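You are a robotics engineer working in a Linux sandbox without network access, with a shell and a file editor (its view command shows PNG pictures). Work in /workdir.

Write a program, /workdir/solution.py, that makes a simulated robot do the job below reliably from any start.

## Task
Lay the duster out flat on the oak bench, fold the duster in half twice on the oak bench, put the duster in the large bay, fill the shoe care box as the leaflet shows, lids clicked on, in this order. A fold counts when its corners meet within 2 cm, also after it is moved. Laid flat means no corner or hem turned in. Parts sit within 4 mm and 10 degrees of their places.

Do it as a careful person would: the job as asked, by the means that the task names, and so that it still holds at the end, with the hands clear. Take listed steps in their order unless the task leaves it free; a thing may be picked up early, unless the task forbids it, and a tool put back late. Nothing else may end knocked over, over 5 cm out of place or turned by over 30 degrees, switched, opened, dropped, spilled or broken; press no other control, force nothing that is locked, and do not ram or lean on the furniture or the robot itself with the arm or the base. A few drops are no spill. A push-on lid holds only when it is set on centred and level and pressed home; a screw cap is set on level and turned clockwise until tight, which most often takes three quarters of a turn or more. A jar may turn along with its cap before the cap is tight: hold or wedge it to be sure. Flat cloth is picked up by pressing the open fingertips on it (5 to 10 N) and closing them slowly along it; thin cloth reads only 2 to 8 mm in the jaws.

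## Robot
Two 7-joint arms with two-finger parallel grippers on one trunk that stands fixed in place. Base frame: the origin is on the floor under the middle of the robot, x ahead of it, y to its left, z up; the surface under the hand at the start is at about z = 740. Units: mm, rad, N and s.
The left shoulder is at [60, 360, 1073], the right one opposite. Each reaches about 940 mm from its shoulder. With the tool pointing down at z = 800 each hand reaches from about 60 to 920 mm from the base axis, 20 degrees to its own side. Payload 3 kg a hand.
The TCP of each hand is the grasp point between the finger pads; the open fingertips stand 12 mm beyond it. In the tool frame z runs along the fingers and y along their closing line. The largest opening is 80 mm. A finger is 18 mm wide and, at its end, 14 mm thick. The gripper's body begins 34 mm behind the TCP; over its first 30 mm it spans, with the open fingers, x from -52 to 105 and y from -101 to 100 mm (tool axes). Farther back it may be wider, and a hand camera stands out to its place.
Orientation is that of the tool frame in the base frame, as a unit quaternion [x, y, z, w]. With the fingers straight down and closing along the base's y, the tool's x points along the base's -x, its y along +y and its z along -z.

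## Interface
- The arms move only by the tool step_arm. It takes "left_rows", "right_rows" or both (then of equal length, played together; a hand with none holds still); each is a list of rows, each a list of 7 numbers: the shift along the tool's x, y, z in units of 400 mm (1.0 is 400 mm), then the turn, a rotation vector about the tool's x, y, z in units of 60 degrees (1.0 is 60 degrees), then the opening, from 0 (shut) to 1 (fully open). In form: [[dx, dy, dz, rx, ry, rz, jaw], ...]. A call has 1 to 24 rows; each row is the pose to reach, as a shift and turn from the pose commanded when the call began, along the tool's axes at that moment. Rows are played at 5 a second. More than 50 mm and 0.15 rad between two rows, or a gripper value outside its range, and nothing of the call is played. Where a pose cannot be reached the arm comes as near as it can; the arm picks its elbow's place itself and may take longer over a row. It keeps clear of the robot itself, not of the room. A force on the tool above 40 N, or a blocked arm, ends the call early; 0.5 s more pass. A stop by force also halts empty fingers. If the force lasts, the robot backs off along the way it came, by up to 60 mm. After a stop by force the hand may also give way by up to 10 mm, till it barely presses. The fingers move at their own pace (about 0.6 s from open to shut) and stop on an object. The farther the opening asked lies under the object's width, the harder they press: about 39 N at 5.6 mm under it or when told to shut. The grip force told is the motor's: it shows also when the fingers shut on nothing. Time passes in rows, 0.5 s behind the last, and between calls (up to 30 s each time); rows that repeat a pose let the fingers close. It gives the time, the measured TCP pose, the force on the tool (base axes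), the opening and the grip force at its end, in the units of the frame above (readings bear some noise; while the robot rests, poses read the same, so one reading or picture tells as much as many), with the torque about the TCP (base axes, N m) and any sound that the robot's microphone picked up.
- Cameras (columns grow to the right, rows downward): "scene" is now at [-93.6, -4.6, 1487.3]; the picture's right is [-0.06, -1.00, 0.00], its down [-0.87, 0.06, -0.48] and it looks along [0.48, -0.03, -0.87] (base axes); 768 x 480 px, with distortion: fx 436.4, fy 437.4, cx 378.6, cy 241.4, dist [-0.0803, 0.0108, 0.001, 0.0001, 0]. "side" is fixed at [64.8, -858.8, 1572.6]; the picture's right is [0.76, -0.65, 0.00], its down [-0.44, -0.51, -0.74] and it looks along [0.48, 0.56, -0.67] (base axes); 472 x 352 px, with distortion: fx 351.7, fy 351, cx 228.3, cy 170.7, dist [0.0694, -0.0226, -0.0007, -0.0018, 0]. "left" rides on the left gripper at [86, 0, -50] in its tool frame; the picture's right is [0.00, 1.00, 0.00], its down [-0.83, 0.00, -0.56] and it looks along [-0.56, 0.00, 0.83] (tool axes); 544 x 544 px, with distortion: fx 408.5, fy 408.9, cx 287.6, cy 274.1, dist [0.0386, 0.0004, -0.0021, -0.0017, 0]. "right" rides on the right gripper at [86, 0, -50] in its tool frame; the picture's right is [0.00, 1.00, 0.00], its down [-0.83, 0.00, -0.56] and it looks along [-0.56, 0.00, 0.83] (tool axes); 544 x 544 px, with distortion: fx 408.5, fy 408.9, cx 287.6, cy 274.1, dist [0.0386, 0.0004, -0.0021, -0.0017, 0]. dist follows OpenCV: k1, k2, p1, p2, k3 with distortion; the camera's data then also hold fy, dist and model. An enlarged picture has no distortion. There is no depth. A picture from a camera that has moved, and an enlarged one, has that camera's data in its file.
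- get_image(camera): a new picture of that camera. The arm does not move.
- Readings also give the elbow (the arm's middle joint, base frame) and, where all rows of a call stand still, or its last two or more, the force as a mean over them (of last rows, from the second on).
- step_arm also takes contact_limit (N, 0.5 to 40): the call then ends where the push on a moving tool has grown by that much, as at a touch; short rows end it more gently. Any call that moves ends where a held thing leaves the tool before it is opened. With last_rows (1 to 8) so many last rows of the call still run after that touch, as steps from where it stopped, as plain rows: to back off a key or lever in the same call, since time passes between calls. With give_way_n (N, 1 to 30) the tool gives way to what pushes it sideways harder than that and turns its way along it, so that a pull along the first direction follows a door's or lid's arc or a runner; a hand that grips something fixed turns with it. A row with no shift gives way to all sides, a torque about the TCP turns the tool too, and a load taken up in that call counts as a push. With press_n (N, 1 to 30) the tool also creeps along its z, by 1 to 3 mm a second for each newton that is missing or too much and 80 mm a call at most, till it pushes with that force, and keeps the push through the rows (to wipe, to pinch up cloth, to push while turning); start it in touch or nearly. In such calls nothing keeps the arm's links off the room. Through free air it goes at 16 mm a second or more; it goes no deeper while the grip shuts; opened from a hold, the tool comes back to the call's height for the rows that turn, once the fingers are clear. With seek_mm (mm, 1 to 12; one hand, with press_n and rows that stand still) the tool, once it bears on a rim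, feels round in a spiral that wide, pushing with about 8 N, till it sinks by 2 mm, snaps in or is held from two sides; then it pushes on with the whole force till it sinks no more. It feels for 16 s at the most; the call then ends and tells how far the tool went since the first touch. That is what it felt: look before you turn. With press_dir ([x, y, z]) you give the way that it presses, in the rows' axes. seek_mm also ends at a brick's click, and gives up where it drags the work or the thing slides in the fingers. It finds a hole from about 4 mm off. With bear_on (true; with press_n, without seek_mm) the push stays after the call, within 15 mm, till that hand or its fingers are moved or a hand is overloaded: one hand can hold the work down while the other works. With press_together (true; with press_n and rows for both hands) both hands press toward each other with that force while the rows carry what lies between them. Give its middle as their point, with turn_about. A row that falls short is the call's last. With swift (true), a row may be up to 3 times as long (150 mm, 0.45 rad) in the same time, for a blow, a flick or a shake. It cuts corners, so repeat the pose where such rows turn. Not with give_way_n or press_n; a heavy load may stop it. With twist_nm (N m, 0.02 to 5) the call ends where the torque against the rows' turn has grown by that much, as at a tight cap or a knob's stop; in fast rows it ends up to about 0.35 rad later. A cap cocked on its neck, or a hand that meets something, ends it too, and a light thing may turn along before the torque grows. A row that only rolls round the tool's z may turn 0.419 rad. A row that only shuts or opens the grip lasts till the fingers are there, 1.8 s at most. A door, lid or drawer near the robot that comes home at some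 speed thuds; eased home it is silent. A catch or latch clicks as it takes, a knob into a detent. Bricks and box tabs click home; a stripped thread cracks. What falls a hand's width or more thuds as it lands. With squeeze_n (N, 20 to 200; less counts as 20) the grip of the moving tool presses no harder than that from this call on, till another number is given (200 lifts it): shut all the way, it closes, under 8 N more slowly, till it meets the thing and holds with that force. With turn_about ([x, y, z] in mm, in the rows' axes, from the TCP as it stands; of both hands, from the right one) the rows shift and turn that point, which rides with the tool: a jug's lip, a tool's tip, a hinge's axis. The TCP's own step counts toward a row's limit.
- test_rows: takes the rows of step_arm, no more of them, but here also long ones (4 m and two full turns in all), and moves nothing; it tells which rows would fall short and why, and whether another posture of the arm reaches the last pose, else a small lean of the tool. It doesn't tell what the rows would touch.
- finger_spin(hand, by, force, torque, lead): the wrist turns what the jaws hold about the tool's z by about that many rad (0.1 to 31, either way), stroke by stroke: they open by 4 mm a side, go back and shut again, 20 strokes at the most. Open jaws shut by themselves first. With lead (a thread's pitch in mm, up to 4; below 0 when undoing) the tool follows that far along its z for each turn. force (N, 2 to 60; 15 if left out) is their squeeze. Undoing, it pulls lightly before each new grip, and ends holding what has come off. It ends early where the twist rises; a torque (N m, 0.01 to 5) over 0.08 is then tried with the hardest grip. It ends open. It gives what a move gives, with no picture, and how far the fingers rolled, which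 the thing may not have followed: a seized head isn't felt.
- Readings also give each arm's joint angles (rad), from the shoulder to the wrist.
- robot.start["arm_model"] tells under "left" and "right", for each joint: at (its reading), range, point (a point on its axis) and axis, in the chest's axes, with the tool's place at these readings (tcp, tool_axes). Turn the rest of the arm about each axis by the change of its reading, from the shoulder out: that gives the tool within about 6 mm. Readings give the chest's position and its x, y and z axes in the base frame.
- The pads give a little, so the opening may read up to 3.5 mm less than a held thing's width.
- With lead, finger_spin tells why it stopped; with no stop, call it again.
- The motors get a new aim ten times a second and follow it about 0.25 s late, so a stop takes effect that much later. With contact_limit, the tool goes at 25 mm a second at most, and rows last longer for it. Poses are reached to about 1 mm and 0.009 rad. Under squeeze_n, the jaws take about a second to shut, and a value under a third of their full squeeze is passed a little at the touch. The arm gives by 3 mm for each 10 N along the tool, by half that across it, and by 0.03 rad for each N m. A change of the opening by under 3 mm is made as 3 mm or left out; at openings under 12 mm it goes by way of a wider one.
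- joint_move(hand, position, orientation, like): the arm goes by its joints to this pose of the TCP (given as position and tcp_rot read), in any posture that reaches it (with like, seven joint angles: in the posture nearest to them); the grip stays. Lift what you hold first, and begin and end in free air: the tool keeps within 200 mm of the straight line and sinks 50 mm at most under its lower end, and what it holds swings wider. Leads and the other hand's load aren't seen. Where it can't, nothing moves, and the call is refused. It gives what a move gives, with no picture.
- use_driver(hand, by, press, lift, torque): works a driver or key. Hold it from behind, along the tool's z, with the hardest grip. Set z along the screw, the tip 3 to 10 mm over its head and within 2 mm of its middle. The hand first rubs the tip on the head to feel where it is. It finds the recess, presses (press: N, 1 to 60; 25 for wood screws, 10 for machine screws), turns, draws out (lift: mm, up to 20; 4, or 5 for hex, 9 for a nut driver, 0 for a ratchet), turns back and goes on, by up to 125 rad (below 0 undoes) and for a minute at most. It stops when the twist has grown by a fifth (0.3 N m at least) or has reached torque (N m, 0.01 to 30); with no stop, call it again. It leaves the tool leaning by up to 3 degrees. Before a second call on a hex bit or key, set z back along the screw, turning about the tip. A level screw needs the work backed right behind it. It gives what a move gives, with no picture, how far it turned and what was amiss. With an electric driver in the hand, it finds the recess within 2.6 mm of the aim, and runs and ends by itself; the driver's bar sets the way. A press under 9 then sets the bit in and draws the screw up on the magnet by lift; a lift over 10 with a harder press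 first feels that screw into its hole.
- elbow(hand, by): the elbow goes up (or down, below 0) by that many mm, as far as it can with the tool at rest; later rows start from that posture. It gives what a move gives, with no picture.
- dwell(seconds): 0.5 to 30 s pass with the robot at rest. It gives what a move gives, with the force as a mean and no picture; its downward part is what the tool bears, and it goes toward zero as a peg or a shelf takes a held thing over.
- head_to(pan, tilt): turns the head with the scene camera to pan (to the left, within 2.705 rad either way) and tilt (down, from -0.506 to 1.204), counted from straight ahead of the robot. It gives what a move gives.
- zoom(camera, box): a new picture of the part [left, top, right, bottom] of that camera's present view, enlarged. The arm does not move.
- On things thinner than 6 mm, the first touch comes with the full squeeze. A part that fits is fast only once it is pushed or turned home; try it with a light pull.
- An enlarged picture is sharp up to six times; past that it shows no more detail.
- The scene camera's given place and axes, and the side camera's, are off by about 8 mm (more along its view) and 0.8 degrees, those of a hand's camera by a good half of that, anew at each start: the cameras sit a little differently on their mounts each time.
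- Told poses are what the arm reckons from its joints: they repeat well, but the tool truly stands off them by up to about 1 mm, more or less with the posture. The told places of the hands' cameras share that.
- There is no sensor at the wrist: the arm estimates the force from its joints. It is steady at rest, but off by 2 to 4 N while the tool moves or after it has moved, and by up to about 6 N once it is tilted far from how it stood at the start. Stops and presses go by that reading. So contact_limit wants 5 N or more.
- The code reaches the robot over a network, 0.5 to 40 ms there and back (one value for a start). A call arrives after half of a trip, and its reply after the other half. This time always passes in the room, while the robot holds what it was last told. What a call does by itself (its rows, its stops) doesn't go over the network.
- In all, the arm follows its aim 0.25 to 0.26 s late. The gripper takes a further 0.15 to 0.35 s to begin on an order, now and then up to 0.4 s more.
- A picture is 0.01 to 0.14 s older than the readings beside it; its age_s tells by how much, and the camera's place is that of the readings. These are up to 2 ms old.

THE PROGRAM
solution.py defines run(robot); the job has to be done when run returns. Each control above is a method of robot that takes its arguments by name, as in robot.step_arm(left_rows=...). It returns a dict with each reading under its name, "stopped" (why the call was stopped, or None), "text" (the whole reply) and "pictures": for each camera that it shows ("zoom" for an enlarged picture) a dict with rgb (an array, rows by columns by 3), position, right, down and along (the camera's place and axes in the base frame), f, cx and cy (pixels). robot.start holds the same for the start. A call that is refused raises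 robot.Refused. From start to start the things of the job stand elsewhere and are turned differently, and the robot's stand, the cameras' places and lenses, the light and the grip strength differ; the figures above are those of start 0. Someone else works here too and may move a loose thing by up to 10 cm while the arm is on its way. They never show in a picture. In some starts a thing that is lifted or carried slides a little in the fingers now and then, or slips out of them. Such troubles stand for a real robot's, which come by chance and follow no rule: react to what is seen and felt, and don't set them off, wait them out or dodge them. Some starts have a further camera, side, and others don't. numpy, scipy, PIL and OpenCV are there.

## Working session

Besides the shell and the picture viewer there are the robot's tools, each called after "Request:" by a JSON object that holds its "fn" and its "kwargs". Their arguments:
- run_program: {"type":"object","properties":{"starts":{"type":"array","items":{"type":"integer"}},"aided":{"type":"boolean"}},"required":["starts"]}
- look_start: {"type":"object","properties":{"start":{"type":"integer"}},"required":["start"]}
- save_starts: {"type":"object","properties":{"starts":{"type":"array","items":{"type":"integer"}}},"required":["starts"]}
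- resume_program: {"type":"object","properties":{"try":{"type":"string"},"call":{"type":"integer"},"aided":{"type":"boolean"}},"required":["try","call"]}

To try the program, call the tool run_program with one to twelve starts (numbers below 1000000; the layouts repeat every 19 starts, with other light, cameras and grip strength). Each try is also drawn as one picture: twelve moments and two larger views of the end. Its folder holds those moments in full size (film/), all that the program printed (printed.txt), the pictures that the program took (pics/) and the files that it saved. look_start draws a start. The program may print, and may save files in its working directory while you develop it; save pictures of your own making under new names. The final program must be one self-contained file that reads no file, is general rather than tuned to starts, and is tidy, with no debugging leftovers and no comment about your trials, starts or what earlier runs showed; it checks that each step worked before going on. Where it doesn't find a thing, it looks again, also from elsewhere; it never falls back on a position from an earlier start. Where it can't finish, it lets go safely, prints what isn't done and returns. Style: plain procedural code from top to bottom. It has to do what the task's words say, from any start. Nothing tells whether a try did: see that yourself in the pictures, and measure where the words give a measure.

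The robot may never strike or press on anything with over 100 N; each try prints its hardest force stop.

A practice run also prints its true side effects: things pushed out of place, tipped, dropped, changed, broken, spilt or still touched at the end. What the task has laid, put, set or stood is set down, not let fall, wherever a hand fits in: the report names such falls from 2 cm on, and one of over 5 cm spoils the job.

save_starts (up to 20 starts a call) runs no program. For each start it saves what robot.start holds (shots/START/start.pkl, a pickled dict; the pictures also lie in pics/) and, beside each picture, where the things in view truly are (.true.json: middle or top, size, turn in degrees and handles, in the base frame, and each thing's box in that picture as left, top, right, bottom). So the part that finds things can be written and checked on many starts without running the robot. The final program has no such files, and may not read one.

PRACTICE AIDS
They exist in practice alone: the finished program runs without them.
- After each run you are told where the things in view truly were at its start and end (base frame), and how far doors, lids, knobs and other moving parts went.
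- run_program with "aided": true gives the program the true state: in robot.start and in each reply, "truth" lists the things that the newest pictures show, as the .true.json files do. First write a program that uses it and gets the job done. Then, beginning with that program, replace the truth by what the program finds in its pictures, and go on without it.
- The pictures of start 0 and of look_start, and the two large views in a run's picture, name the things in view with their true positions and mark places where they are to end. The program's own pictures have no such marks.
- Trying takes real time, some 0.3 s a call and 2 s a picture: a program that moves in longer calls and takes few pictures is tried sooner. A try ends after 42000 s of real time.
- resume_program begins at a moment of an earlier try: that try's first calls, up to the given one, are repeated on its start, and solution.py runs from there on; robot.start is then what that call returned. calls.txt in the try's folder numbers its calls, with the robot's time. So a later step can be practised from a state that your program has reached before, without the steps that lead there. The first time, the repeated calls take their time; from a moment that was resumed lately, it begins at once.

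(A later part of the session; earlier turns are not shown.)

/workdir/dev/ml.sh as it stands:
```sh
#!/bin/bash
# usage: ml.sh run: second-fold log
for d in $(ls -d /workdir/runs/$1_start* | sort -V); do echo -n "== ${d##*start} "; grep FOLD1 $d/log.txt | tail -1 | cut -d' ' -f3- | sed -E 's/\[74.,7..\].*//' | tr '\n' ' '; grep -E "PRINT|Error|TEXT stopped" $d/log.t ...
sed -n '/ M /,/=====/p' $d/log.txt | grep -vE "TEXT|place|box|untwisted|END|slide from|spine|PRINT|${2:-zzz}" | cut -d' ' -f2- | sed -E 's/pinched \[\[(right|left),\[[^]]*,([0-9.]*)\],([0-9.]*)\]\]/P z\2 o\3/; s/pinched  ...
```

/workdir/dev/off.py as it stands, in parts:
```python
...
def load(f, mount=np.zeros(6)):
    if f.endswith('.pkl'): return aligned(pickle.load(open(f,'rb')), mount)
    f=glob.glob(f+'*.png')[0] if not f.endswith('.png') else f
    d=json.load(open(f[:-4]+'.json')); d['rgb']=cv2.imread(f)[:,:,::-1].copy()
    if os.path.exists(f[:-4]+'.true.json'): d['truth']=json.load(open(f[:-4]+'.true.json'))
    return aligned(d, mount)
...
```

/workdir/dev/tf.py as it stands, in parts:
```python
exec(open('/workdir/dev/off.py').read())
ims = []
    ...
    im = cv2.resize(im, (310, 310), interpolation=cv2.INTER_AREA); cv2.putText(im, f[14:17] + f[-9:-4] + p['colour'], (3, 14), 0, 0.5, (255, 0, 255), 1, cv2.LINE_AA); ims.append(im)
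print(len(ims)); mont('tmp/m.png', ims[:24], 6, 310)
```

Request:
{"fn": "run_program", "kwargs": {"starts": [285,286,287,288,289,290,291,292,294,296,297,300], "aided": true}}

```text
start 285: the program ran to its end; ended at 207 s after 142 calls; force stops 0; side effects: none; picture: runs/058_start285/film.png
truly, at the start (base frame, mm): duster middle [439.0, -38.0, 758.0], its own corners [[504.0, -127.0, 757.0], [449.0, -74.0, 741.0], [364.0, -21.0, 741.0], [402.0, -136.0, 746.0]], 27% lying open; oak bench top [645.0, -62.0, 740.0], turned -90.0 degrees; large bay top [488.0, -406.0, 748.0], turned -96.0 degrees; shoe care box middle [550.0, -412.0, 758.0], turned -96.0 degrees; polish tin middle [471.0, 247.0, 755.0], turned -94.0 degrees; polish tin middle [482.0, 397.0, 755.0], turned -94.0 degrees; polish tin middle [476.0, 322.0, 755.0], turned -94.0 degrees; polish dauber middle [692.0, 326.0, 790.0], turned -94.0 degrees; polish dauber middle [697.0, 386.0, 790.0], turned -94.0 degrees; shining brush middle [631.0, 270.0, 763.0], turned -94.0 degrees; polish lid middle [561.0, 316.0, 750.0], turned -94.0 degrees; polish lid middle [555.0, 241.0, 750.0], turned -94.0 degrees; polish lid middle [567.0, 390.0, 750.0], turned -94.0 degrees; polish tray middle [576.0, 315.0, 756.0], turned -94.0 degrees; shoe care leaflet middle [775.0, -62.0, 873.0], turned -90.0 degrees
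truly, at the end (base frame, mm): duster middle [487.0, -409.0, 752.0], its own corners [[423.0, -335.0, 751.0], [423.0, -333.0, 749.0], [427.0, -333.0, 751.0], [438.0, -331.0, 752.0]], 26% lying open; oak bench top [645.0, -62.0, 740.0], turned -90.0 degrees; large bay top [488.0, -406.0, 748.0], turned -96.0 degrees; shoe care box middle [550.0, -412.0, 758.0], turned -96.0 degrees; polish tin middle [471.0, 247.0, 755.0], turned -94.0 degrees; polish tin middle [482.0, 397.0, 755.0], turned -94.0 degrees; polish tin middle [476.0, 322.0, 755.0], turned -94.0 degrees; polish dauber middle [692.0, 326.0, 790.0], turned -94.0 degrees; polish dauber middle [697.0, 386.0, 790.0], turned -94.0 degrees; shining brush middle [631.0, 270.0, 763.0], turned -94.0 degrees; polish lid middle [561.0, 316.0, 750.0], turned -94.0 degrees; polish lid middle [555.0, 241.0, 750.0], turned -94.0 degrees; polish lid middle [567.0, 390.0, 750.0], turned -94.0 degrees; polish tray middle [576.0, 315.0, 756.0], turned -94.0 degrees; yellow t-shirt middle [742.0, 549.0, 772.0], its own corners (two of the hem, then the upper outer ends) [[821.0, 553.0, 741.0], [749.0, 545.0, 741.0], [693.0, 648.0, 741.0], [796.0, 472.0, 741.0]], the middle of its top edge [658.0, 572.0, 745.0], 20% lying open

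start 286: the program ran to its end; ended at 221 s after 159 calls; force stops 0; side effects: none; picture: runs/058_start286/film.png
truly, at the start (base frame, mm): duster middle [539.0, -138.0, 758.0], its own corners [[604.0, -227.0, 757.0], [549.0, -174.0, 741.0], [464.0, -121.0, 741.0], [502.0, -236.0, 746.0]], 27% lying open; oak bench top [745.0, -162.0, 740.0], turned -90.0 degrees; large bay top [546.0, -499.0, 748.0], turned -82.0 degrees; shoe care box middle [608.0, -490.0, 758.0], turned -82.0 degrees; polish tin middle [563.0, 116.0, 755.0], turned -91.0 degrees; polish tin middle [564.0, 266.0, 755.0], turned -91.0 degrees; polish tin middle [564.0, 191.0, 755.0], turned -91.0 degrees; polish dauber middle [779.0, 209.0, 790.0], turned -91.0 degrees; polish dauber middle [779.0, 269.0, 790.0], turned -91.0 degrees; shining brush middle [721.0, 149.0, 763.0], turned -91.0 degrees; polish lid middle [649.0, 190.0, 750.0], turned -91.0 degrees; polish lid middle [648.0, 115.0, 750.0], turned -91.0 degrees; polish lid middle [649.0, 265.0, 750.0], turned -91.0 degrees
truly, at the end (base frame, mm): duster middle [548.0, -493.0, 752.0], its own corners [[477.0, -418.0, 753.0], [475.0, -423.0, 749.0], [466.0, -458.0, 749.0], [490.0, -416.0, 755.0]], 28% lying open; oak bench top [745.0, -162.0, 740.0], turned -90.0 degrees; large bay top [546.0, -499.0, 748.0], turned -82.0 degrees; shoe care box middle [608.0, -490.0, 758.0], turned -82.0 degrees; polish tin middle [563.0, 116.0, 755.0], turned -91.0 degrees; polish tin middle [564.0, 266.0, 755.0], turned -91.0 degrees; polish tin middle [564.0, 191.0, 755.0], turned -91.0 degrees; polish dauber middle [779.0, 209.0, 790.0], turned -91.0 degrees; polish dauber middle [779.0, 269.0, 790.0], turned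 -91.0 degrees; shining brush middle [721.0, 149.0, 763.0], turned -91.0 degrees; polish lid middle [649.0, 190.0, 750.0], turned -91.0 degrees; polish lid middle [648.0, 115.0, 750.0], turned -91.0 degrees; polish lid middle [649.0, 265.0, 750.0], turned -91.0 degrees; polish tray middle [664.0, 190.0, 756.0], turned -91.0 degrees

start 287: the program ran to its end; ended at 208 s after 146 calls; force stops 0; side effects: none; picture: runs/058_start287/film.png
truly, at the start (base frame, mm): duster middle [539.0, 62.0, 758.0], its own corners [[604.0, -27.0, 757.0], [549.0, 26.0, 741.0], [464.0, 79.0, 741.0], [502.0, -36.0, 746.0]], 27% lying open; oak bench top [745.0, 38.0, 740.0], turned -90.0 degrees; large bay top [617.0, -260.0, 748.0], turned -98.0 degrees; shoe care box middle [679.0, -268.0, 758.0], turned -98.0 degrees; polish tin middle [560.0, 293.0, 755.0], turned -90.0 degrees; polish tin middle [560.0, 443.0, 755.0], turned -90.0 degrees; polish tin middle [560.0, 368.0, 755.0], turned -90.0 degrees; polish dauber middle [775.0, 388.0, 790.0], turned -90.0 degrees; polish dauber middle [775.0, 448.0, 790.0], turned -90.0 degrees; shining brush middle [718.0, 328.0, 763.0], turned -90.0 degrees; polish lid middle [645.0, 368.0, 750.0], turned -90.0 degrees; polish lid middle [645.0, 293.0, 750.0], turned -90.0 degrees; polish lid middle [645.0, 443.0, 750.0], turned -90.0 degrees
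truly, at the end (base frame, mm): duster middle [620.0, -263.0, 752.0], its own corners [[559.0, -185.0, 752.0], [561.0, -183.0, 749.0], [566.0, -181.0, 753.0], [572.0, -181.0, 754.0]], 26% lying open; oak bench top [745.0, 38.0, 740.0], turned -90.0 degrees; large bay top [617.0, -260.0, 748.0], turned -98.0 degrees; shoe care box middle [679.0, -268.0, 758.0], turned -98.0 degrees; polish tin middle [560.0, 293.0, 755.0], turned -90.0 degrees; polish tin middle [560.0, 443.0, 755.0], turned -90.0 degrees; polish tin middle [560.0, 368.0, 755.0], turned -90.0 degrees; polish dauber middle [775.0, 388.0, 790.0], turned -90.0 degrees; polish dauber middle [775.0, 448.0, 790.0], turned -90.0 degrees; shining brush middle [718.0, 328.0, 763.0], turned -90.0 degrees; polish lid middle [645.0, 368.0, 750.0], turned -90.0 degrees; polish lid middle [645.0, 293.0, 750.0], turned -90.0 degrees; polish lid middle [645.0, 443.0, 750.0], turned -90.0 degrees; polish tray middle [660.0, 368.0, 756.0], turned -90.0 degrees

start 288: the program ran to its end; ended at 264 s after 201 calls; force stops 0; side effects: none; picture: runs/058_start288/film.png
truly, at the start (base frame, mm): duster middle [539.0, -38.0, 758.0], its own corners [[604.0, -127.0, 757.0], [549.0, -74.0, 741.0], [464.0, -21.0, 741.0], [502.0, -136.0, 746.0]], 27% lying open; oak bench top [745.0, -62.0, 740.0], turned -90.0 degrees; large bay top [568.0, -354.0, 748.0], turned -105.0 degrees; shoe care box middle [629.0, -370.0, 758.0], turned -105.0 degrees; polish tin middle [574.0, 218.0, 755.0], turned -91.0 degrees; polish tin middle [576.0, 368.0, 755.0], turned -91.0 degrees; polish tin middle [575.0, 293.0, 755.0], turned -91.0 degrees; polish dauber middle [790.0, 310.0, 790.0], turned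 -91.0 degrees; polish dauber middle [791.0, 370.0, 790.0], turned -91.0 degrees; shining brush middle [733.0, 251.0, 763.0], turned -91.0 degrees; polish lid middle [660.0, 292.0, 750.0], turned -91.0 degrees; polish lid middle [659.0, 217.0, 750.0], turned -91.0 degrees; polish lid middle [661.0, 367.0, 750.0], turned -91.0 degrees; polish tray middle [675.0, 292.0, 756.0], turned -91.0 degrees; shoe care leaflet middle [875.0, -62.0, 873.0], turned -90.0 degrees
truly, at the end (base frame, mm): duster middle [623.0, -135.0, 744.0], its own corners [[575.0, -49.0, 742.0], [576.0, -53.0, 741.0], [562.0, -61.0, 741.0], [582.0, -46.0, 744.0]], 28% lying open; oak bench top [745.0, -62.0, 740.0], turned -90.0 degrees; large bay top [568.0, -354.0, 748.0], turned -105.0 degrees; shoe care box middle [629.0, -370.0, 758.0], turned -105.0 degrees; polish tin middle [574.0, 218.0, 755.0], turned -91.0 degrees; polish tin middle [576.0, 368.0, 755.0], turned -91.0 degrees; polish tin middle [575.0, 293.0, 755.0], turned -91.0 degrees; polish dauber middle [790.0, 310.0, 790.0], turned -91.0 degrees; polish dauber middle [791.0, 370.0, 790.0], turned -91.0 degrees; shining brush middle [733.0, 251.0, 763.0], turned -91.0 degrees; polish lid middle [660.0, 292.0, 750.0], turned -91.0 degrees; polish lid middle [659.0, 217.0, 750.0], turned -91.0 degrees; polish lid middle [661.0, 367.0, 750.0], turned -91.0 degrees; polish tray middle [675.0, 292.0, 756.0], turned -91.0 degrees

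start 289: the program ran to its end; ended at 215 s after 152 calls; force stops 0; side effects: none; picture: runs/058_start289/film.png
truly, at the start (base frame, mm): duster middle [489.0, 12.0, 758.0], its own corners [[554.0, -77.0, 757.0], [499.0, -24.0, 741.0], [414.0, 29.0, 741.0], [452.0, -86.0, 746.0]], 27% lying open; oak bench top [695.0, -12.0, 740.0], turned -90.0 degrees; large bay top [537.0, -342.0, 748.0], turned -97.0 degrees; shoe care box middle [599.0, -350.0, 758.0], turned -97.0 degrees; polish tin middle [510.0, 244.0, 755.0], turned -90.0 degrees; polish tin middle [510.0, 394.0, 755.0], turned -90.0 degrees; polish tin middle [510.0, 319.0, 755.0], turned -90.0 degrees; polish dauber middle [725.0, 339.0, 790.0], turned -90.0 degrees; polish dauber middle [725.0, 399.0, 790.0], turned -90.0 degrees; shining brush middle [668.0, 279.0, 763.0], turned -90.0 degrees; polish lid middle [595.0, 319.0, 750.0], turned -90.0 degrees; polish lid middle [595.0, 244.0, 750.0], turned -90.0 degrees; polish lid middle [595.0, 394.0, 750.0], turned -90.0 degrees; polish tray middle [610.0, 319.0, 756.0], turned -90.0 degrees; shoe care leaflet middle [825.0, -12.0, 873.0], turned -90.0 degrees
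truly, at the end (base frame, mm): duster middle [542.0, -339.0, 752.0], its own corners [[483.0, -249.0, 752.0], [482.0, -250.0, 749.0], [477.0, -283.0, 752.0], [520.0, -253.0, 753.0]], 28% lying open; oak bench top [695.0, -12.0, 740.0], turned -90.0 degrees; large bay top [537.0, -342.0, 748.0], turned -97.0 degrees; shoe care box middle [599.0, -350.0, 758.0], turned -97.0 degrees; polish tin middle [510.0, 244.0, 755.0], turned -90.0 degrees; polish tin middle [510.0, 394.0, 755.0], turned -90.0 degrees; polish tin middle [510.0, 319.0, 755.0], turned -90.0 degrees; polish dauber middle [725.0, 339.0, 790.0], turned -90.0 degrees; polish dauber middle [725.0, 399.0, 790.0], turned -90.0 degrees; shining brush middle [668.0, 279.0, 763.0], turned -90.0 degrees; polish lid middle [595.0, 319.0, 750.0], turned -90.0 degrees; polish lid middle [595.0, 244.0, 750.0], turned -90.0 degrees; polish lid middle [595.0, 394.0, 750.0], turned -90.0 degrees; polish tray middle [610.0, 319.0, 756.0], turned -90.0 degrees

start 290: the program ran to its end; ended at 337 s after 232 calls; force stops 1, the hardest at 40 N; side effects: none; picture: runs/058_start290/film.png
truly, at the start (base frame, mm): duster middle [489.0, 62.0, 758.0], its own corners [[554.0, -27.0, 757.0], [499.0, 26.0, 741.0], [414.0, 79.0, 741.0], [452.0, -36.0, 746.0]], 27% lying open; oak bench top [695.0, 38.0, 740.0], turned -90.0 degrees; large bay top [540.0, -304.0, 748.0], turned -97.0 degrees; shoe care box middle [602.0, -312.0, 758.0], turned -97.0 degrees; polish tin middle [507.0, 316.0, 755.0], turned -95.0 degrees; polish tin middle [520.0, 466.0, 755.0], turned -95.0 degrees; polish tin middle [513.0, 391.0, 755.0], turned -95.0 degrees; polish dauber middle [729.0, 392.0,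 790.0], turned -95.0 degrees; polish dauber middle [735.0, 452.0, 790.0], turned -95.0 degrees; shining brush middle [667.0, 337.0, 763.0], turned -95.0 degrees; polish lid middle [598.0, 383.0, 750.0], turned -95.0 degrees; polish lid middle [592.0, 309.0, 750.0], turned -95.0 degrees; polish lid middle [605.0, 458.0, 750.0], turned -95.0 degrees; polish tray middle [613.0, 382.0, 756.0], turned -95.0 degrees; shoe care leaflet middle [825.0, 38.0, 873.0], turned -90.0 degrees
truly, at the end (base frame, mm): duster middle [542.0, -305.0, 752.0], its own corners [[492.0, -228.0, 768.0], [492.0, -225.0, 754.0], [485.0, -223.0, 750.0], [487.0, -224.0, 749.0]], 26% lying open; oak bench top [695.0, 38.0, 740.0], turned -90.0 degrees; large bay top [540.0, -304.0, 748.0], turned -97.0 degrees; shoe care box middle [602.0, -312.0, 758.0], turned -97.0 degrees; polish tin middle [507.0, 316.0, 755.0], turned -95.0 degrees; polish tin middle [520.0, 466.0, 755.0], turned -95.0 degrees; polish tin middle [513.0, 391.0, 755.0], turned -95.0 degrees; polish dauber middle [729.0, 392.0, 790.0], turned -95.0 degrees; polish dauber middle [735.0, 452.0, 790.0], turned -95.0 degrees; shining brush middle [667.0, 337.0, 763.0], turned -95.0 degrees; polish lid middle [598.0, 383.0, 750.0], turned -95.0 degrees; polish lid middle [592.0, 309.0, 750.0], turned -95.0 degrees; polish lid middle [605.0, 458.0, 750.0], turned -95.0 degrees; polish tray middle [613.0, 382.0, 756.0], turned -95.0 degrees

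start 291: the program ran to its end; ended at 202 s after 138 calls; force stops 0; side effects: none; picture: runs/058_start291/film.png
truly, at the start (base frame, mm): duster middle [439.0, 12.0, 758.0], its own corners [[504.0, -77.0, 757.0], [449.0, -24.0, 741.0], [364.0, 29.0, 741.0], [402.0, -86.0, 746.0]], 27% lying open; oak bench top [645.0, -12.0, 740.0], turned -90.0 degrees; large bay top [481.0, -314.0, 748.0], turned -121.0 degrees; shoe care box middle [535.0, -346.0, 758.0], turned -121.0 degrees; polish tin middle [474.0, 269.0, 755.0], turned -90.0 degrees; polish tin middle [473.0, 419.0, 755.0], turned -90.0 degrees; polish tin middle [473.0, 344.0, 755.0], turned -90.0 degrees; polish dauber middle [688.0, 366.0, 790.0], turned -90.0 degrees; polish dauber middle [688.0, 426.0, 790.0], turned -90.0 degrees; shining brush middle [632.0, 305.0, 763.0], turned -90.0 degrees; polish lid middle [558.0, 344.0, 750.0], turned -90.0 degrees; polish lid middle [559.0, 269.0, 750.0], turned -90.0 degrees; polish lid middle [558.0, 419.0, 750.0], turned -90.0 degrees; shoe care leaflet middle [775.0, -12.0, 873.0], turned -90.0 degrees; polish tray middle [573.0, 345.0, 756.0], turned -90.0 degrees
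truly, at the end (base frame, mm): duster middle [479.0, -316.0, 752.0], its own corners [[450.0, -220.0, 751.0], [449.0, -221.0, 749.0], [454.0, -220.0, 752.0], [459.0, -223.0, 753.0]], 26% lying open; oak bench top [645.0, -12.0, 740.0], turned -90.0 degrees; large bay top [481.0, -314.0, 748.0], turned -121.0 degrees; shoe care box middle [535.0, -346.0, 758.0], turned -121.0 degrees; polish tin middle [474.0, 269.0, 755.0], turned -90.0 degrees; polish tin middle [473.0, 419.0, 755.0], turned -90.0 degrees; polish tin middle [473.0, 344.0, 755.0], turned -90.0 degrees; polish dauber middle [688.0, 366.0, 790.0], turned -90.0 degrees; polish dauber middle [688.0, 426.0, 790.0], turned -90.0 degrees; shining brush middle [632.0, 305.0, 763.0], turned -90.0 degrees; polish lid middle [558.0, 344.0, 750.0], turned -90.0 degrees; polish lid middle [559.0, 269.0, 750.0], turned -90.0 degrees; polish lid middle [558.0, 419.0, 750.0], turned -90.0 degrees; polish tray middle [573.0, 345.0, 756.0], turned -90.0 degrees; yellow t-shirt middle [742.0, 599.0, 772.0], its own corners (two of the hem, then the upper outer ends) [[821.0, 603.0, 741.0], [749.0, 595.0, 741.0], [693.0, 698.0, 741.0], [796.0, 522.0, 741.0]], the middle of its top edge [658.0, 622.0, 745.0], 20% lying open

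start 292: the program ran to its end; ended at 265 s after 203 calls; force stops 0; side effects: none; picture: runs/058_start292/film.png
truly, at the start (base frame, mm): duster middle [439.0, -38.0, 758.0], its own corners [[504.0, -127.0, 757.0], [449.0, -74.0, 741.0], [364.0, -21.0, 741.0], [402.0, -136.0, 746.0]], 27% lying open; oak bench top [645.0, -62.0, 740.0], turned -90.0 degrees; large bay top [466.0, -317.0, 748.0], turned -117.0 degrees; shoe care box middle [522.0, -346.0, 758.0], turned -117.0 degrees; polish tin middle [493.0, 231.0, 755.0], turned -91.0 degrees; polish tin middle [494.0, 381.0, 755.0], turned -91.0 degrees; polish tin middle [493.0, 306.0, 755.0], turned -91.0 degrees; polish dauber middle [709.0, 323.0, 790.0], turned -91.0 degrees; polish dauber middle [709.0, 383.0, 790.0], turned -91.0 degrees; shining brush middle [651.0, 264.0, 763.0], turned -91.0 degrees; polish lid middle [578.0, 305.0, 750.0], turned -91.0 degrees; polish lid middle [578.0, 230.0, 750.0], turned -91.0 degrees; polish lid middle [579.0, 380.0, 750.0], turned -91.0 degrees; polish tray middle [593.0, 305.0, 756.0], turned -91.0 degrees; shoe care leaflet middle [781.0, -58.0, 873.0], turned -90.0 degrees
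truly, at the end (base frame, mm): duster middle [569.0, -113.0, 745.0], its own corners [[536.0, -19.0, 742.0], [537.0, -23.0, 741.0], [524.0, -28.0, 747.0], [537.0, -19.0, 744.0]], 26% lying open; oak bench top [645.0, -62.0, 740.0], turned -90.0 degrees; large bay top [466.0, -317.0, 748.0], turned -117.0 degrees; shoe care box middle [522.0, -346.0, 758.0], turned -117.0 degrees; polish tin middle [493.0, 231.0, 755.0], turned -91.0 degrees; polish tin middle [494.0, 381.0, 755.0], turned -91.0 degrees; polish tin middle [493.0, 306.0, 755.0], turned -91.0 degrees; polish dauber middle [709.0, 323.0, 790.0], turned -91.0 degrees; polish dauber middle [709.0, 383.0, 790.0], turned -91.0 degrees; shining brush middle [651.0, 264.0, 763.0], turned -91.0 degrees; polish lid middle [578.0, 305.0, 750.0], turned -91.0 degrees; polish lid middle [578.0, 230.0, 750.0], turned -91.0 degrees; polish lid middle [579.0, 380.0, 750.0], turned -91.0 degrees; polish tray middle [593.0, 305.0, 756.0], turned -91.0 degrees; yellow t-shirt middle [742.0, 549.0, 772.0], its own corners (two of the hem, then the upper outer ends) [[821.0, 553.0, 741.0], [749.0, 545.0, 741.0], [693.0, 647.0, 741.0], [797.0, 472.0, 741.0]], the middle of its top edge [658.0, 571.0, 745.0], 20% lying open

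start 294: the program ran to its end; ended at 188 s after 125 calls; force stops 0; side effects: none; picture: runs/058_start294/film.png
truly, at the start (base frame, mm): duster middle [489.0, 62.0, 758.0], its own corners [[554.0, -27.0, 757.0], [499.0, 26.0, 741.0], [414.0, 79.0, 741.0], [452.0, -36.0, 746.0]], 27% lying open; oak bench top [695.0, 38.0, 740.0], turned -90.0 degrees; large bay top [555.0, -264.0, 748.0], turned -121.0 degrees; shoe care box middle [609.0, -296.0, 758.0], turned -121.0 degrees; polish tin middle [538.0, 334.0, 755.0], turned -93.0 degrees; polish tin middle [546.0, 484.0, 755.0], turned -93.0 degrees; polish tin middle [542.0, 409.0, 755.0], turned -93.0 degrees; polish dauber middle [758.0, 418.0, 790.0], turned -93.0 degrees; polish dauber middle [761.0, 478.0, 790.0], turned -93.0 degrees; shining brush middle [698.0, 361.0, 763.0], turned -93.0 degrees; polish lid middle [627.0, 405.0, 750.0], turned -93.0 degrees; polish lid middle [623.0, 330.0, 750.0], turned -93.0 degrees; polish lid middle [631.0, 480.0, 750.0], turned -93.0 degrees; polish tray middle [642.0, 404.0, 756.0], turned -93.0 degrees
truly, at the end (base frame, mm): duster middle [635.0, -57.0, 744.0], its own corners [[606.0, 36.0, 743.0], [618.0, 31.0, 741.0], [571.0, 20.0, 741.0], [595.0, 38.0, 741.0]], 28% lying open; oak bench top [695.0, 38.0, 740.0], turned -90.0 degrees; large bay top [555.0, -264.0, 748.0], turned -121.0 degrees; shoe care box middle [609.0, -296.0, 758.0], turned -121.0 degrees; polish tin middle [538.0, 334.0, 755.0], turned -93.0 degrees; polish tin middle [546.0, 484.0, 755.0], turned -93.0 degrees; polish tin middle [542.0, 409.0, 755.0], turned -93.0 degrees; polish dauber middle [758.0, 418.0, 790.0], turned -93.0 degrees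; polish dauber middle [761.0, 478.0, 790.0], turned -93.0 degrees; shining brush middle [698.0, 361.0, 763.0], turned -93.0 degrees; polish lid middle [627.0, 405.0, 750.0], turned -93.0 degrees; polish lid middle [623.0, 330.0, 750.0], turned -93.0 degrees; polish lid middle [631.0, 480.0, 750.0], turned -93.0 degrees; polish tray middle [642.0, 404.0, 756.0], turned -93.0 degrees

start 296: the program ran to its end; ended at 327 s after 241 calls; force stops 0; side effects: none; picture: runs/058_start296/film.png
truly, at the start (base frame, mm): duster middle [439.0, -88.0, 758.0], its own corners [[504.0, -177.0, 757.0], [449.0, -124.0, 741.0], [364.0, -71.0, 741.0], [402.0, -186.0, 746.0]], 27% lying open; oak bench top [645.0, -112.0, 740.0], turned -90.0 degrees; large bay top [478.0, -354.0, 748.0], turned -117.0 degrees; shoe care box middle [534.0, -382.0, 758.0], turned -117.0 degrees; polish tin middle [478.0, 170.0, 755.0], turned -87.0 degrees; polish tin middle [470.0, 319.0, 755.0], turned -87.0 degrees; polish tin middle [474.0, 245.0, 755.0], turned -87.0 degrees; polish dauber middle [688.0, 276.0, 790.0], turned -87.0 degrees; polish dauber middle [685.0, 336.0, 790.0], turned -87.0 degrees; shining brush middle [634.0, 213.0, 763.0], turned -87.0 degrees; polish lid middle [559.0, 249.0, 750.0], turned -87.0 degrees; polish lid middle [563.0, 174.0, 750.0], turned -87.0 degrees; polish lid middle [555.0, 324.0, 750.0], turned -87.0 degrees; polish tray middle [574.0, 250.0, 756.0], turned -87.0 degrees; shoe care leaflet middle [775.0, -112.0, 873.0], turned -90.0 degrees
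truly, at the end (base frame, mm): duster middle [570.0, -151.0, 743.0], its own corners [[535.0, -59.0, 741.0], [529.0, -64.0, 741.0], [524.0, -65.0, 747.0], [544.0, -59.0, 743.0]], 28% lying open; oak bench top [645.0, -112.0, 740.0], turned -90.0 degrees; large bay top [478.0, -354.0, 748.0], turned -117.0 degrees; shoe care box middle [534.0, -382.0, 758.0], turned -117.0 degrees; polish tin middle [478.0, 170.0, 755.0], turned -87.0 degrees; polish tin middle [470.0, 319.0, 755.0], turned -87.0 degrees; polish tin middle [474.0, 245.0, 755.0], turned -87.0 degrees; polish dauber middle [688.0, 276.0, 790.0], turned -87.0 degrees; polish dauber middle [685.0, 336.0, 790.0], turned -87.0 degrees; shining brush middle [634.0, 213.0, 763.0], turned -87.0 degrees; polish lid middle [559.0, 249.0, 750.0], turned -87.0 degrees; polish lid middle [563.0, 174.0, 750.0], turned -87.0 degrees; polish lid middle [555.0, 324.0, 750.0], turned -87.0 degrees; polish tray middle [574.0, 250.0, 756.0], turned -87.0 degrees; yellow t-shirt middle [742.0, 499.0, 772.0], its own corners (two of the hem, then the upper outer ends) [[821.0, 503.0, 741.0], [749.0, 495.0, 741.0], [693.0, 598.0, 741.0], [797.0, 422.0, 741.0]], the middle of its top edge [658.0, 522.0, 745.0], 20% lying open; shoe care leaflet middle [775.0, -112.0, 873.0], turned -90.0 degrees

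start 297: the program ran to its end; ended at 152 s after 96 calls; force stops 0; side effects: sc cloth is still touched; picture: runs/058_start297/film.png
truly, at the start (base frame, mm): duster middle [439.0, -138.0, 758.0], its own corners [[504.0, -227.0, 757.0], [449.0, -174.0, 741.0], [364.0, -121.0, 741.0], [402.0, -236.0, 746.0]], 27% lying open; oak bench top [645.0, -162.0, 740.0], turned -90.0 degrees; large bay top [458.0, -450.0, 748.0], turned -115.0 degrees; shoe care box middle [515.0, -475.0, 758.0], turned -115.0 degrees; polish tin middle [458.0, 122.0, 755.0], turned -94.0 degrees; polish tin middle [469.0, 272.0, 755.0], turned -94.0 degrees; polish tin middle [464.0, 197.0, 755.0], turned -94.0 degrees; polish dauber middle [680.0, 201.0, 790.0], turned -94.0 degrees; polish dauber middle [684.0, 261.0, 790.0], turned -94.0 degrees; shining brush middle [618.0, 145.0, 763.0], turned -94.0 degrees; polish lid middle [549.0, 190.0, 750.0], turned -94.0 degrees; polish lid middle [543.0, 116.0, 750.0], turned -94.0 degrees; polish lid middle [554.0, 265.0, 750.0], turned -94.0 degrees; polish tray middle [563.0, 189.0, 756.0], turned -94.0 degrees; shoe care leaflet middle [788.0, -174.0, 873.0], turned -92.0 degrees
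truly, at the end (base frame, mm): duster middle [329.0, -117.0, 751.0], its own corners [[274.0, -193.0, 742.0], [275.0, -194.0, 741.0], [271.0, -192.0, 744.0], [268.0, -182.0, 745.0]], 20% lying open; oak bench top [645.0, -162.0, 740.0], turned -90.0 degrees; large bay top [458.0, -450.0, 748.0], turned -115.0 degrees; shoe care box middle [515.0, -475.0, 758.0], turned -115.0 degrees; polish tin middle [458.0, 122.0, 755.0], turned -94.0 degrees; polish tin middle [469.0, 272.0, 755.0], turned -94.0 degrees; polish tin middle [464.0, 197.0, 755.0], turned -94.0 degrees; polish dauber middle [680.0, 201.0, 790.0], turned -94.0 degrees; polish dauber middle [684.0, 261.0, 790.0], turned -94.0 degrees; shining brush middle [618.0, 145.0, 763.0], turned -94.0 degrees; polish lid middle [549.0, 190.0, 750.0], turned -94.0 degrees; polish lid middle [543.0, 116.0, 750.0], turned -94.0 degrees; polish lid middle [554.0, 265.0, 750.0], turned -94.0 degrees; polish tray middle [563.0, 189.0, 756.0], turned -94.0 degrees; shoe care leaflet middle [788.0, -174.0, 873.0], turned -92.0 degrees

start 300: the program ran to its end; ended at 233 s after 164 calls; force stops 0; side effects: none; picture: runs/058_start300/film.png
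truly, at the start (base frame, mm): duster middle [589.0, 12.0, 758.0], its own corners [[654.0, -77.0, 757.0], [599.0, -23.0, 741.0], [514.0, 29.0, 741.0], [552.0, -86.0, 746.0]], 27% lying open; oak bench top [795.0, -12.0, 740.0], turned -90.0 degrees; large bay top [605.0, -251.0, 748.0], turned -112.0 degrees; shoe care box middle [664.0, -274.0, 758.0], turned -112.0 degrees; polish tin middle [608.0, 295.0, 755.0], turned -98.0 degrees; polish tin middle [629.0, 443.0, 755.0], turned -98.0 degrees; polish tin middle [619.0, 369.0, 755.0], turned -98.0 degrees; polish dauber middle [835.0, 359.0, 790.0], turned -98.0 degrees; polish dauber middle [843.0, 418.0, 790.0], turned -98.0 degrees; shining brush middle [770.0, 307.0, 763.0], turned -98.0 degrees; polish lid middle [703.0, 357.0, 750.0], turned -98.0 degrees; polish lid middle [692.0, 283.0, 750.0], turned -98.0 degrees; polish lid middle [713.0, 431.0, 750.0], turned -98.0 degrees; polish tray middle [718.0, 355.0, 756.0], turned -98.0 degrees; shoe care leaflet middle [936.0, -15.0, 873.0], turned -90.0 degrees
truly, at the end (base frame, mm): duster middle [610.0, -250.0, 752.0], its own corners [[581.0, -164.0, 750.0], [582.0, -163.0, 749.0], [563.0, -164.0, 749.0], [591.0, -143.0, 749.0]], 30% lying open; oak bench top [795.0, -12.0, 740.0], turned -90.0 degrees; large bay top [605.0, -251.0, 748.0], turned -112.0 degrees; shoe care box middle [664.0, -274.0, 758.0], turned -112.0 degrees; polish tin middle [608.0, 295.0, 755.0], turned -98.0 degrees; polish tin middle [629.0, 443.0, 755.0], turned -98.0 degrees; polish tin middle [619.0, 369.0, 755.0], turned -98.0 degrees; polish dauber middle [835.0, 359.0, 790.0], turned -98.0 degrees; polish dauber middle [843.0, 418.0, 790.0], turned -98.0 degrees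; shining brush middle [770.0, 307.0, 763.0], turned -98.0 degrees; polish lid middle [703.0, 357.0, 750.0], turned -98.0 degrees; polish lid middle [692.0, 283.0, 750.0], turned -98.0 degrees; polish lid middle [713.0, 431.0, 750.0], turned -98.0 degrees; polish tray middle [718.0, 355.0, 756.0], turned -98.0 degrees
```

```bash
cd /workdir; dev/ml.sh 058 "closed2" | cut -c1-200
```

```text
== 285 L[5,4,13] R[-1,-6,0] M 0 true-est -0.63; P 3.1 3.8; hang [T[35,-18,49],3[25,-5,38],2[14,-21,39],B[-1,-15,39]]
  [3.1,3.6]; landed2 [T[114,-22,3],3[120,-10,3],2[110,-27,3],B[112,-29,1]]
  S21/21[[-6,-11,1],[-9,-18,-2],[-10,-17,0]] (151,153,159,149],9,182]
  P z760.5 o3.6; S20/20[[-5,-12,0],[-7,-19,-2],[-8,-18,0]] (151,152,158,148],7,180]
  S20/20[[-6,-11,0],[-9,-18,-2],[-9,-17,0]] (147,163,153,157],8,85]
  P z762.9 o2.9; bay S16/16[[-3,-11,-1],[-3,-15,-3],[-5,-15,-1]]
  
== 286 L[7,8,11] R[2,-8,0] M 20 true-est -1.9; P 3.9 3.9; hang [T[23,-24,46],3[3,-11,34],2[-2,-20,35],B[-15,-14,40]]
  [3.9,3.9]; landed2 [T[116,-24,3],3[125,-13,5],2[122,-21,3],B[117,-22,1]]
  S15/15[[-9,-12,-1],[-8,-10,-4],[-3,-8,-2]] (155,151,152,148],5,181]
  P z760.3 o0.00; P z759.3 o0.00; P z758.1 o2.1; S41/40[[-35,-21,-6],[-6,-12,-6],[-1,-10,-3]] (155,158,177,145],11,178]
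  S42/41[[-35,-23,-6],[-6,-11,-6],[-1,-9,-3]] (146,160,171,149],12,100]
  P z759.9 o2.1; P z759.1 o2.1; P z757.3 o2.1; bay S49/48[[-38,-30,-6],[-5,-16,-6],[0,-13,-2]]
  
== 287 L[9,9,12] R[3,-8,0] M 0 true-est -1.9; P 3.3 4.0; hang [T[24,-24,43],3[5,-12,35],2[-5,-29,45],B[-21,-15,41]]
  [3.3,4.0]; landed2 [T[114,-24,3],3[117,-15,3],2[103,-30,2],B[104,-28,1]]
  S21/21[[-2,-8,0],[-12,-13,-2],[-14,-16,-1]] (155,155,164,150],9,185]
  P z760.1 o3.3; S18/18[[-3,-8,0],[-9,-12,-2],[-9,-15,0]] (154,154,161,148],8,182]
  S18/18[[-2,-9,1],[-9,-14,-2],[-11,-14,0]] (147,166,151,149],8,80]
  P z763.8 o2.6; P z759.7 o3.5; bay S14/14[[-1,-6,-1],[-3,-11,-5],[-6,-12,-2]]
  
== 288 L[5,10,12] R[2,-2,0] PRINT Stopped the folded duster could not be picked up;M 20 true-est -0.46; P 3.9 3.9; hang [T[24,-29,60],3[15,-6,32],2[6,-14,32],B[-8,-5,36]]
  [3.9,3.7]; landed2 [T[110,-27,1],3[130,-11,4],2[124,-17,2],B[122,-15,1]]
  S25/25[[-20,-15,-3],[-8,-5,-3],[-4,-6,-2]] (152,160,156,148],12,178]
  P z759.1 o0.00; P z758.8 o0.00; P z757.3 o0.00; S25/25[[-20,-15,-3],[-8,-5,-3],[-4,-6,-2]] (151,161,156,148],12,178]
  S25/25[[-20,-16,-3],[-8,-4,-3],[-5,-6,-2]] (149,164,155,151],12,76]
  P z759.9 o0.00; P z759.6 o0.00; P z757.6 o0.00; S25/25[[-20,-16,-3],[-8,-4,-3],[-5,-6,-2]] (149,164,156,150],12,76]
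  P z759.2 o0.00; P z758.4 o0.00; P z758.2 o0.00; S25/25[[-20,-16,-3],[-8,-4,-3],[-5,-6,-2]] (150,164,155,150],12,76]
  P z759.5 o0.00; P z758.7 o0.00; P z757.8 o0.00; S25/25[[-20,-16,-3],[-8,-4,-3],[-5,-6,-2]] (149,164,156,150],12,76]
  
== 289 L[9,6,13] R[3,-8,0] M 0 true-est -0.91; P 3.5 3.9; hang [T[36,-14,48],3[24,8,34],2[12,-24,43],B[-1,-14,39]]
  [3.5,3.5]; landed2 [T[114,-16,3],3[125,4,1],2[105,-25,2],B[99,-26,1]]
  S40/40[[-11,-21,2],[-26,-30,0],[-19,-29,1]] (147,160,173,144],16,180]
  P z761.9 o3.1; S37/37[[-12,-24,3],[-13,-35,-1],[-7,-33,1]] (151,168,161,139],8,172]
  S37/37[[-12,-24,3],[-13,-35,-1],[-7,-33,1]] (143,168,155,156],8,84]
  P z760.0 o2.0; P z759.1 o2.0; P z758.0 o2.0; bay S52/52[[-35,-39,-1],[-1,-38,-4],[0,-37,-1]]
  
== 290 L[3,2,-15] R[1,-10,-13][756,756] [[296,148,296,147],6,0]   TEXT stopped in row 1 (left hand): the force on the tool p;M 20 true-est 1.0; P 3.5 3.5; hang [T[9,-16,38],3[-1,-6,41],2[38,-18,47],B[
  [3.5,3.2]; landed2 [T[121,-21,2],3[118,-20,1],2[125,-16,20],B[123,-14,4]]
  S21/9[[3,-1,1],[5,7,3],[7,4,19]] (150,149,153,147],6,181]
  P z759.8 o2.0; P z758.9 o2.0; P z757.6 o2.0; S21/7[[3,-1,1],[4,6,3],[1,5,20]] (154,149,154,147],5,178]
  S21/8[[4,0,1],[5,6,3],[3,6,20]] (142,156,150,157],5,83]
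  P z760.2 o2.0; P z758.6 o2.0; P z757.6 o2.0; bay S20/9[[1,-2,1],[0,5,5],[-3,5,19]]; 
== 291 L[0,3,12] R[-5,-5,0] M 0 true-est -1.7; P 3.6 4.8; hang [T[36,-22,46],3[24,-9,38],2[16,-20,39],B[1,-15,43]]
  [3.4,4.6]; landed2 [T[114,-23,4],3[114,-16,4],2[111,-25,2],B[100,-28,1]]
  S19/18[[-1,-6,0],[-13,-13,-3],[-3,-9,-1]] (155,149,156,149],4,185]
  P z761.6 o3.2; S19/18[[-1,-6,0],[-13,-13,-3],[-3,-9,-1]] (155,149,157,149],4,186]
  S18/18[[-1,-7,0],[-13,-13,-3],[-2,-9,-1]] (147,163,148,147],6,65]
  P z761.3 o3.2; bay S11/10[[0,-6,-1],[-3,-10,-4],[-2,-9,-2]]
  
== 292 L[9,13,12] R[5,-5,2] PRINT Stopped the folded duster could not be picked up;M 20 true-est 0.22; P 3.3 3.9; hang [T[32,-16,55],3[20,-4,45],2[8,-10,40],B[-6,0,41]]
  [3.0,3.9]; landed2 [T[120,-13,5],3[124,-5,2],2[120,0,2],B[117,3,1]]
  S17/16[[-6,-9,3],[-7,8,-1],[-5,4,0]] (156,153,158,147],8,176]
  P z759.8 o1.8; P z759.4 o1.8; P z757.8 o2.4; S16/15[[-14,-5,4],[-4,2,-3],[-1,-1,-2]] (150,152,154,142],13,167]
  S17/16[[-15,-7,4],[-4,2,-3],[-1,0,-2]] (143,162,156,145],14,65]
  P z759.3 o0.00; P z758.9 o0.00; P z757.9 o0.00; S17/16[[-14,-8,3],[-4,2,-3],[-1,-1,-2]] (142,164,156,147],15,66]
  P z760.1 o0.00; P z759.4 o0.00; P z757.9 o0.00; S16/16[[-13,-8,3],[-4,2,-3],[0,-1,-2]] (142,163,156,147],15,66]
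  P z759.8 o0.00; P z759.1 o0.00; P z758.3 o0.00; S16/16[[-13,-8,3],[-4,2,-3],[0,-1,-2]] (142,163,157,146],15,67]
  
== 294 L[7,16,10] R[6,1,6] PRINT Stopped the duster does not lie folded in four;M 0 true-est 3.2; P 3.1 4.0; hang [T[15,-18,50],3[5,-17,39],2[-2,-10,37],B[-20,5,41]]
  [3.1,4.0]; landed2 [T[111,-19,3],3[122,-17,1],2[116,-3,2],B[115,9,1]]
  S28/28[[-9,-2,2],[-7,26,0],[-5,14,1]] (164,163,158,145],15,178]
  P z760.5 o3.1; S49/49[[-26,-17,0],[1,24,0],[2,12,2]] (156,177,164,139],15,184]
  S48/48[[-25,-17,0],[1,24,0],[2,11,2]] (145,188,152,150],15,70]
  S48/48[[-25,-17,0],[1,24,0],[2,11,2]] (143,187,153,148],15,71]
  
== 296 L[8,11,11] R[7,-9,6] PRINT Stopped the folded duster could not be picked up;M 20 true-est 6.1; P 4.0 3.5; hang [T[42,-31,56],3[24,-11,37],2[18,-19,37],B[5,-12,40]]
  [4.0,3.5]; landed2 [T[122,-25,7],3[134,-7,3],2[130,-16,1],B[123,-20,1]]
  S23/22[[-13,-18,4],[-11,-13,-2],[-4,-9,-2]] (147,155,162,147],9,179]
  P z760.0 o0.00; P z759.0 o0.00; P z758.4 o0.00; S23/22[[-13,-18,4],[-11,-13,-2],[-4,-9,-2]] (148,154,160,148],8,179]
  S22/21[[-13,-16,5],[-11,-13,-2],[-3,-10,-2]] (147,161,161,149],7,77]
  S21/21[[-13,-16,4],[-11,-12,-2],[-4,-8,-2]] (149,160,161,149],7,67]
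  P z759.8 o0.00; P z758.7 o0.00; P z758.1 o0.00; S21/21[[-13,-16,4],[-11,-12,-2],[-4,-8,-2]] (148,159,162,151],7,67]
  P z760.6 o0.00; P z759.6 o0.00; P z758.4 o0.00; S21/21[[-13,-16,4],[-11,-12,-2],[-4,-8,-2]] (149,159,161,151],6,67]
  P z760.5 o0.00; P z758.7 o0.00; P z758.6 o0.00; S21/21[[-13,-16,4],[-11,-12,-2],[-4,-8,-2]] (148,160,162,151],7,67]
  
== 297 L[4,4,12] R[0,-8,0] PRINT Stopped the duster slipped or caught;M 0 true-est -2.6; P 3.9 5.0; hang [T[25,-22,46],3[17,-9,38],2[8,-20,40],B[-4,-11,39]]
  [3.8,4.8];   miss left [-44.1,-0.00,20.4] 0.07;   miss right [-34.5,0.90,16.7] 0.02; 
== 300 L[8,11,12] R[6,-2,2] M 20 true-est 0.96; P 3.1 4.4; hang [T[16,-24,44],3[6,-16,28],2[0,-15,42],B[-21,-3,44]]
  [3.1,4.4]; landed2 [T[120,-26,2],3[135,-18,1],2[114,-14,3],B[114,-13,1]]
  S23/23[[-14,-8,0],[-22,5,0],[-22,4,2]] (161,165,172,150],17,181]
  P z759.1 o2.0; P z759.2 o2.0; P z758.1 o2.0; S30/30[[-26,-13,0],[-23,4,0],[-22,3,2]] (163,168,181,146],19,178]
  S28/28[[-25,-13,0],[-22,3,0],[-21,3,2]] (147,172,172,145],14,69]
  P z759.9 o2.0; P z758.5 o2.0; P z758.1 o2.0; bay S35/35[[-30,-18,0],[-22,-1,0],[-23,-1,1]]
  
```

```bash
cd /workdir; cat > tmp/z.py <<'E'
exec(open('/workdir/dev/off.py').read())
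ims = []
for k in (266, 270, 272, 275, 268, 269, 277, 281):
    for j in (-4, -3):
        fs = sorted(glob.glob(f'runs/056_start{k}/my_*l.pkl'))[j]
        p = load(fs); im = p['rgb'][350:544, 200:376, ::-1].copy()
        im = cv2.resize(im, None, fx=2.2, fy=2.2, interpolation=cv2.INTER_CUBIC)
        im = (255 * (im / 255.0) ** 0.6).astype(np.uint8)
        cv2.putText(im, str(k), (3, 14), 0, 0.5, (255, 255, 0), 1, cv2.LINE_AA); ims.append(im)
cv2.imwrite('tmp/m.png', np.vstack([np.hstack(ims[i:i + 4]) for i in range(0, 16, 4)]))
E
python3 tmp/z.py
```

```text
(no output)
```

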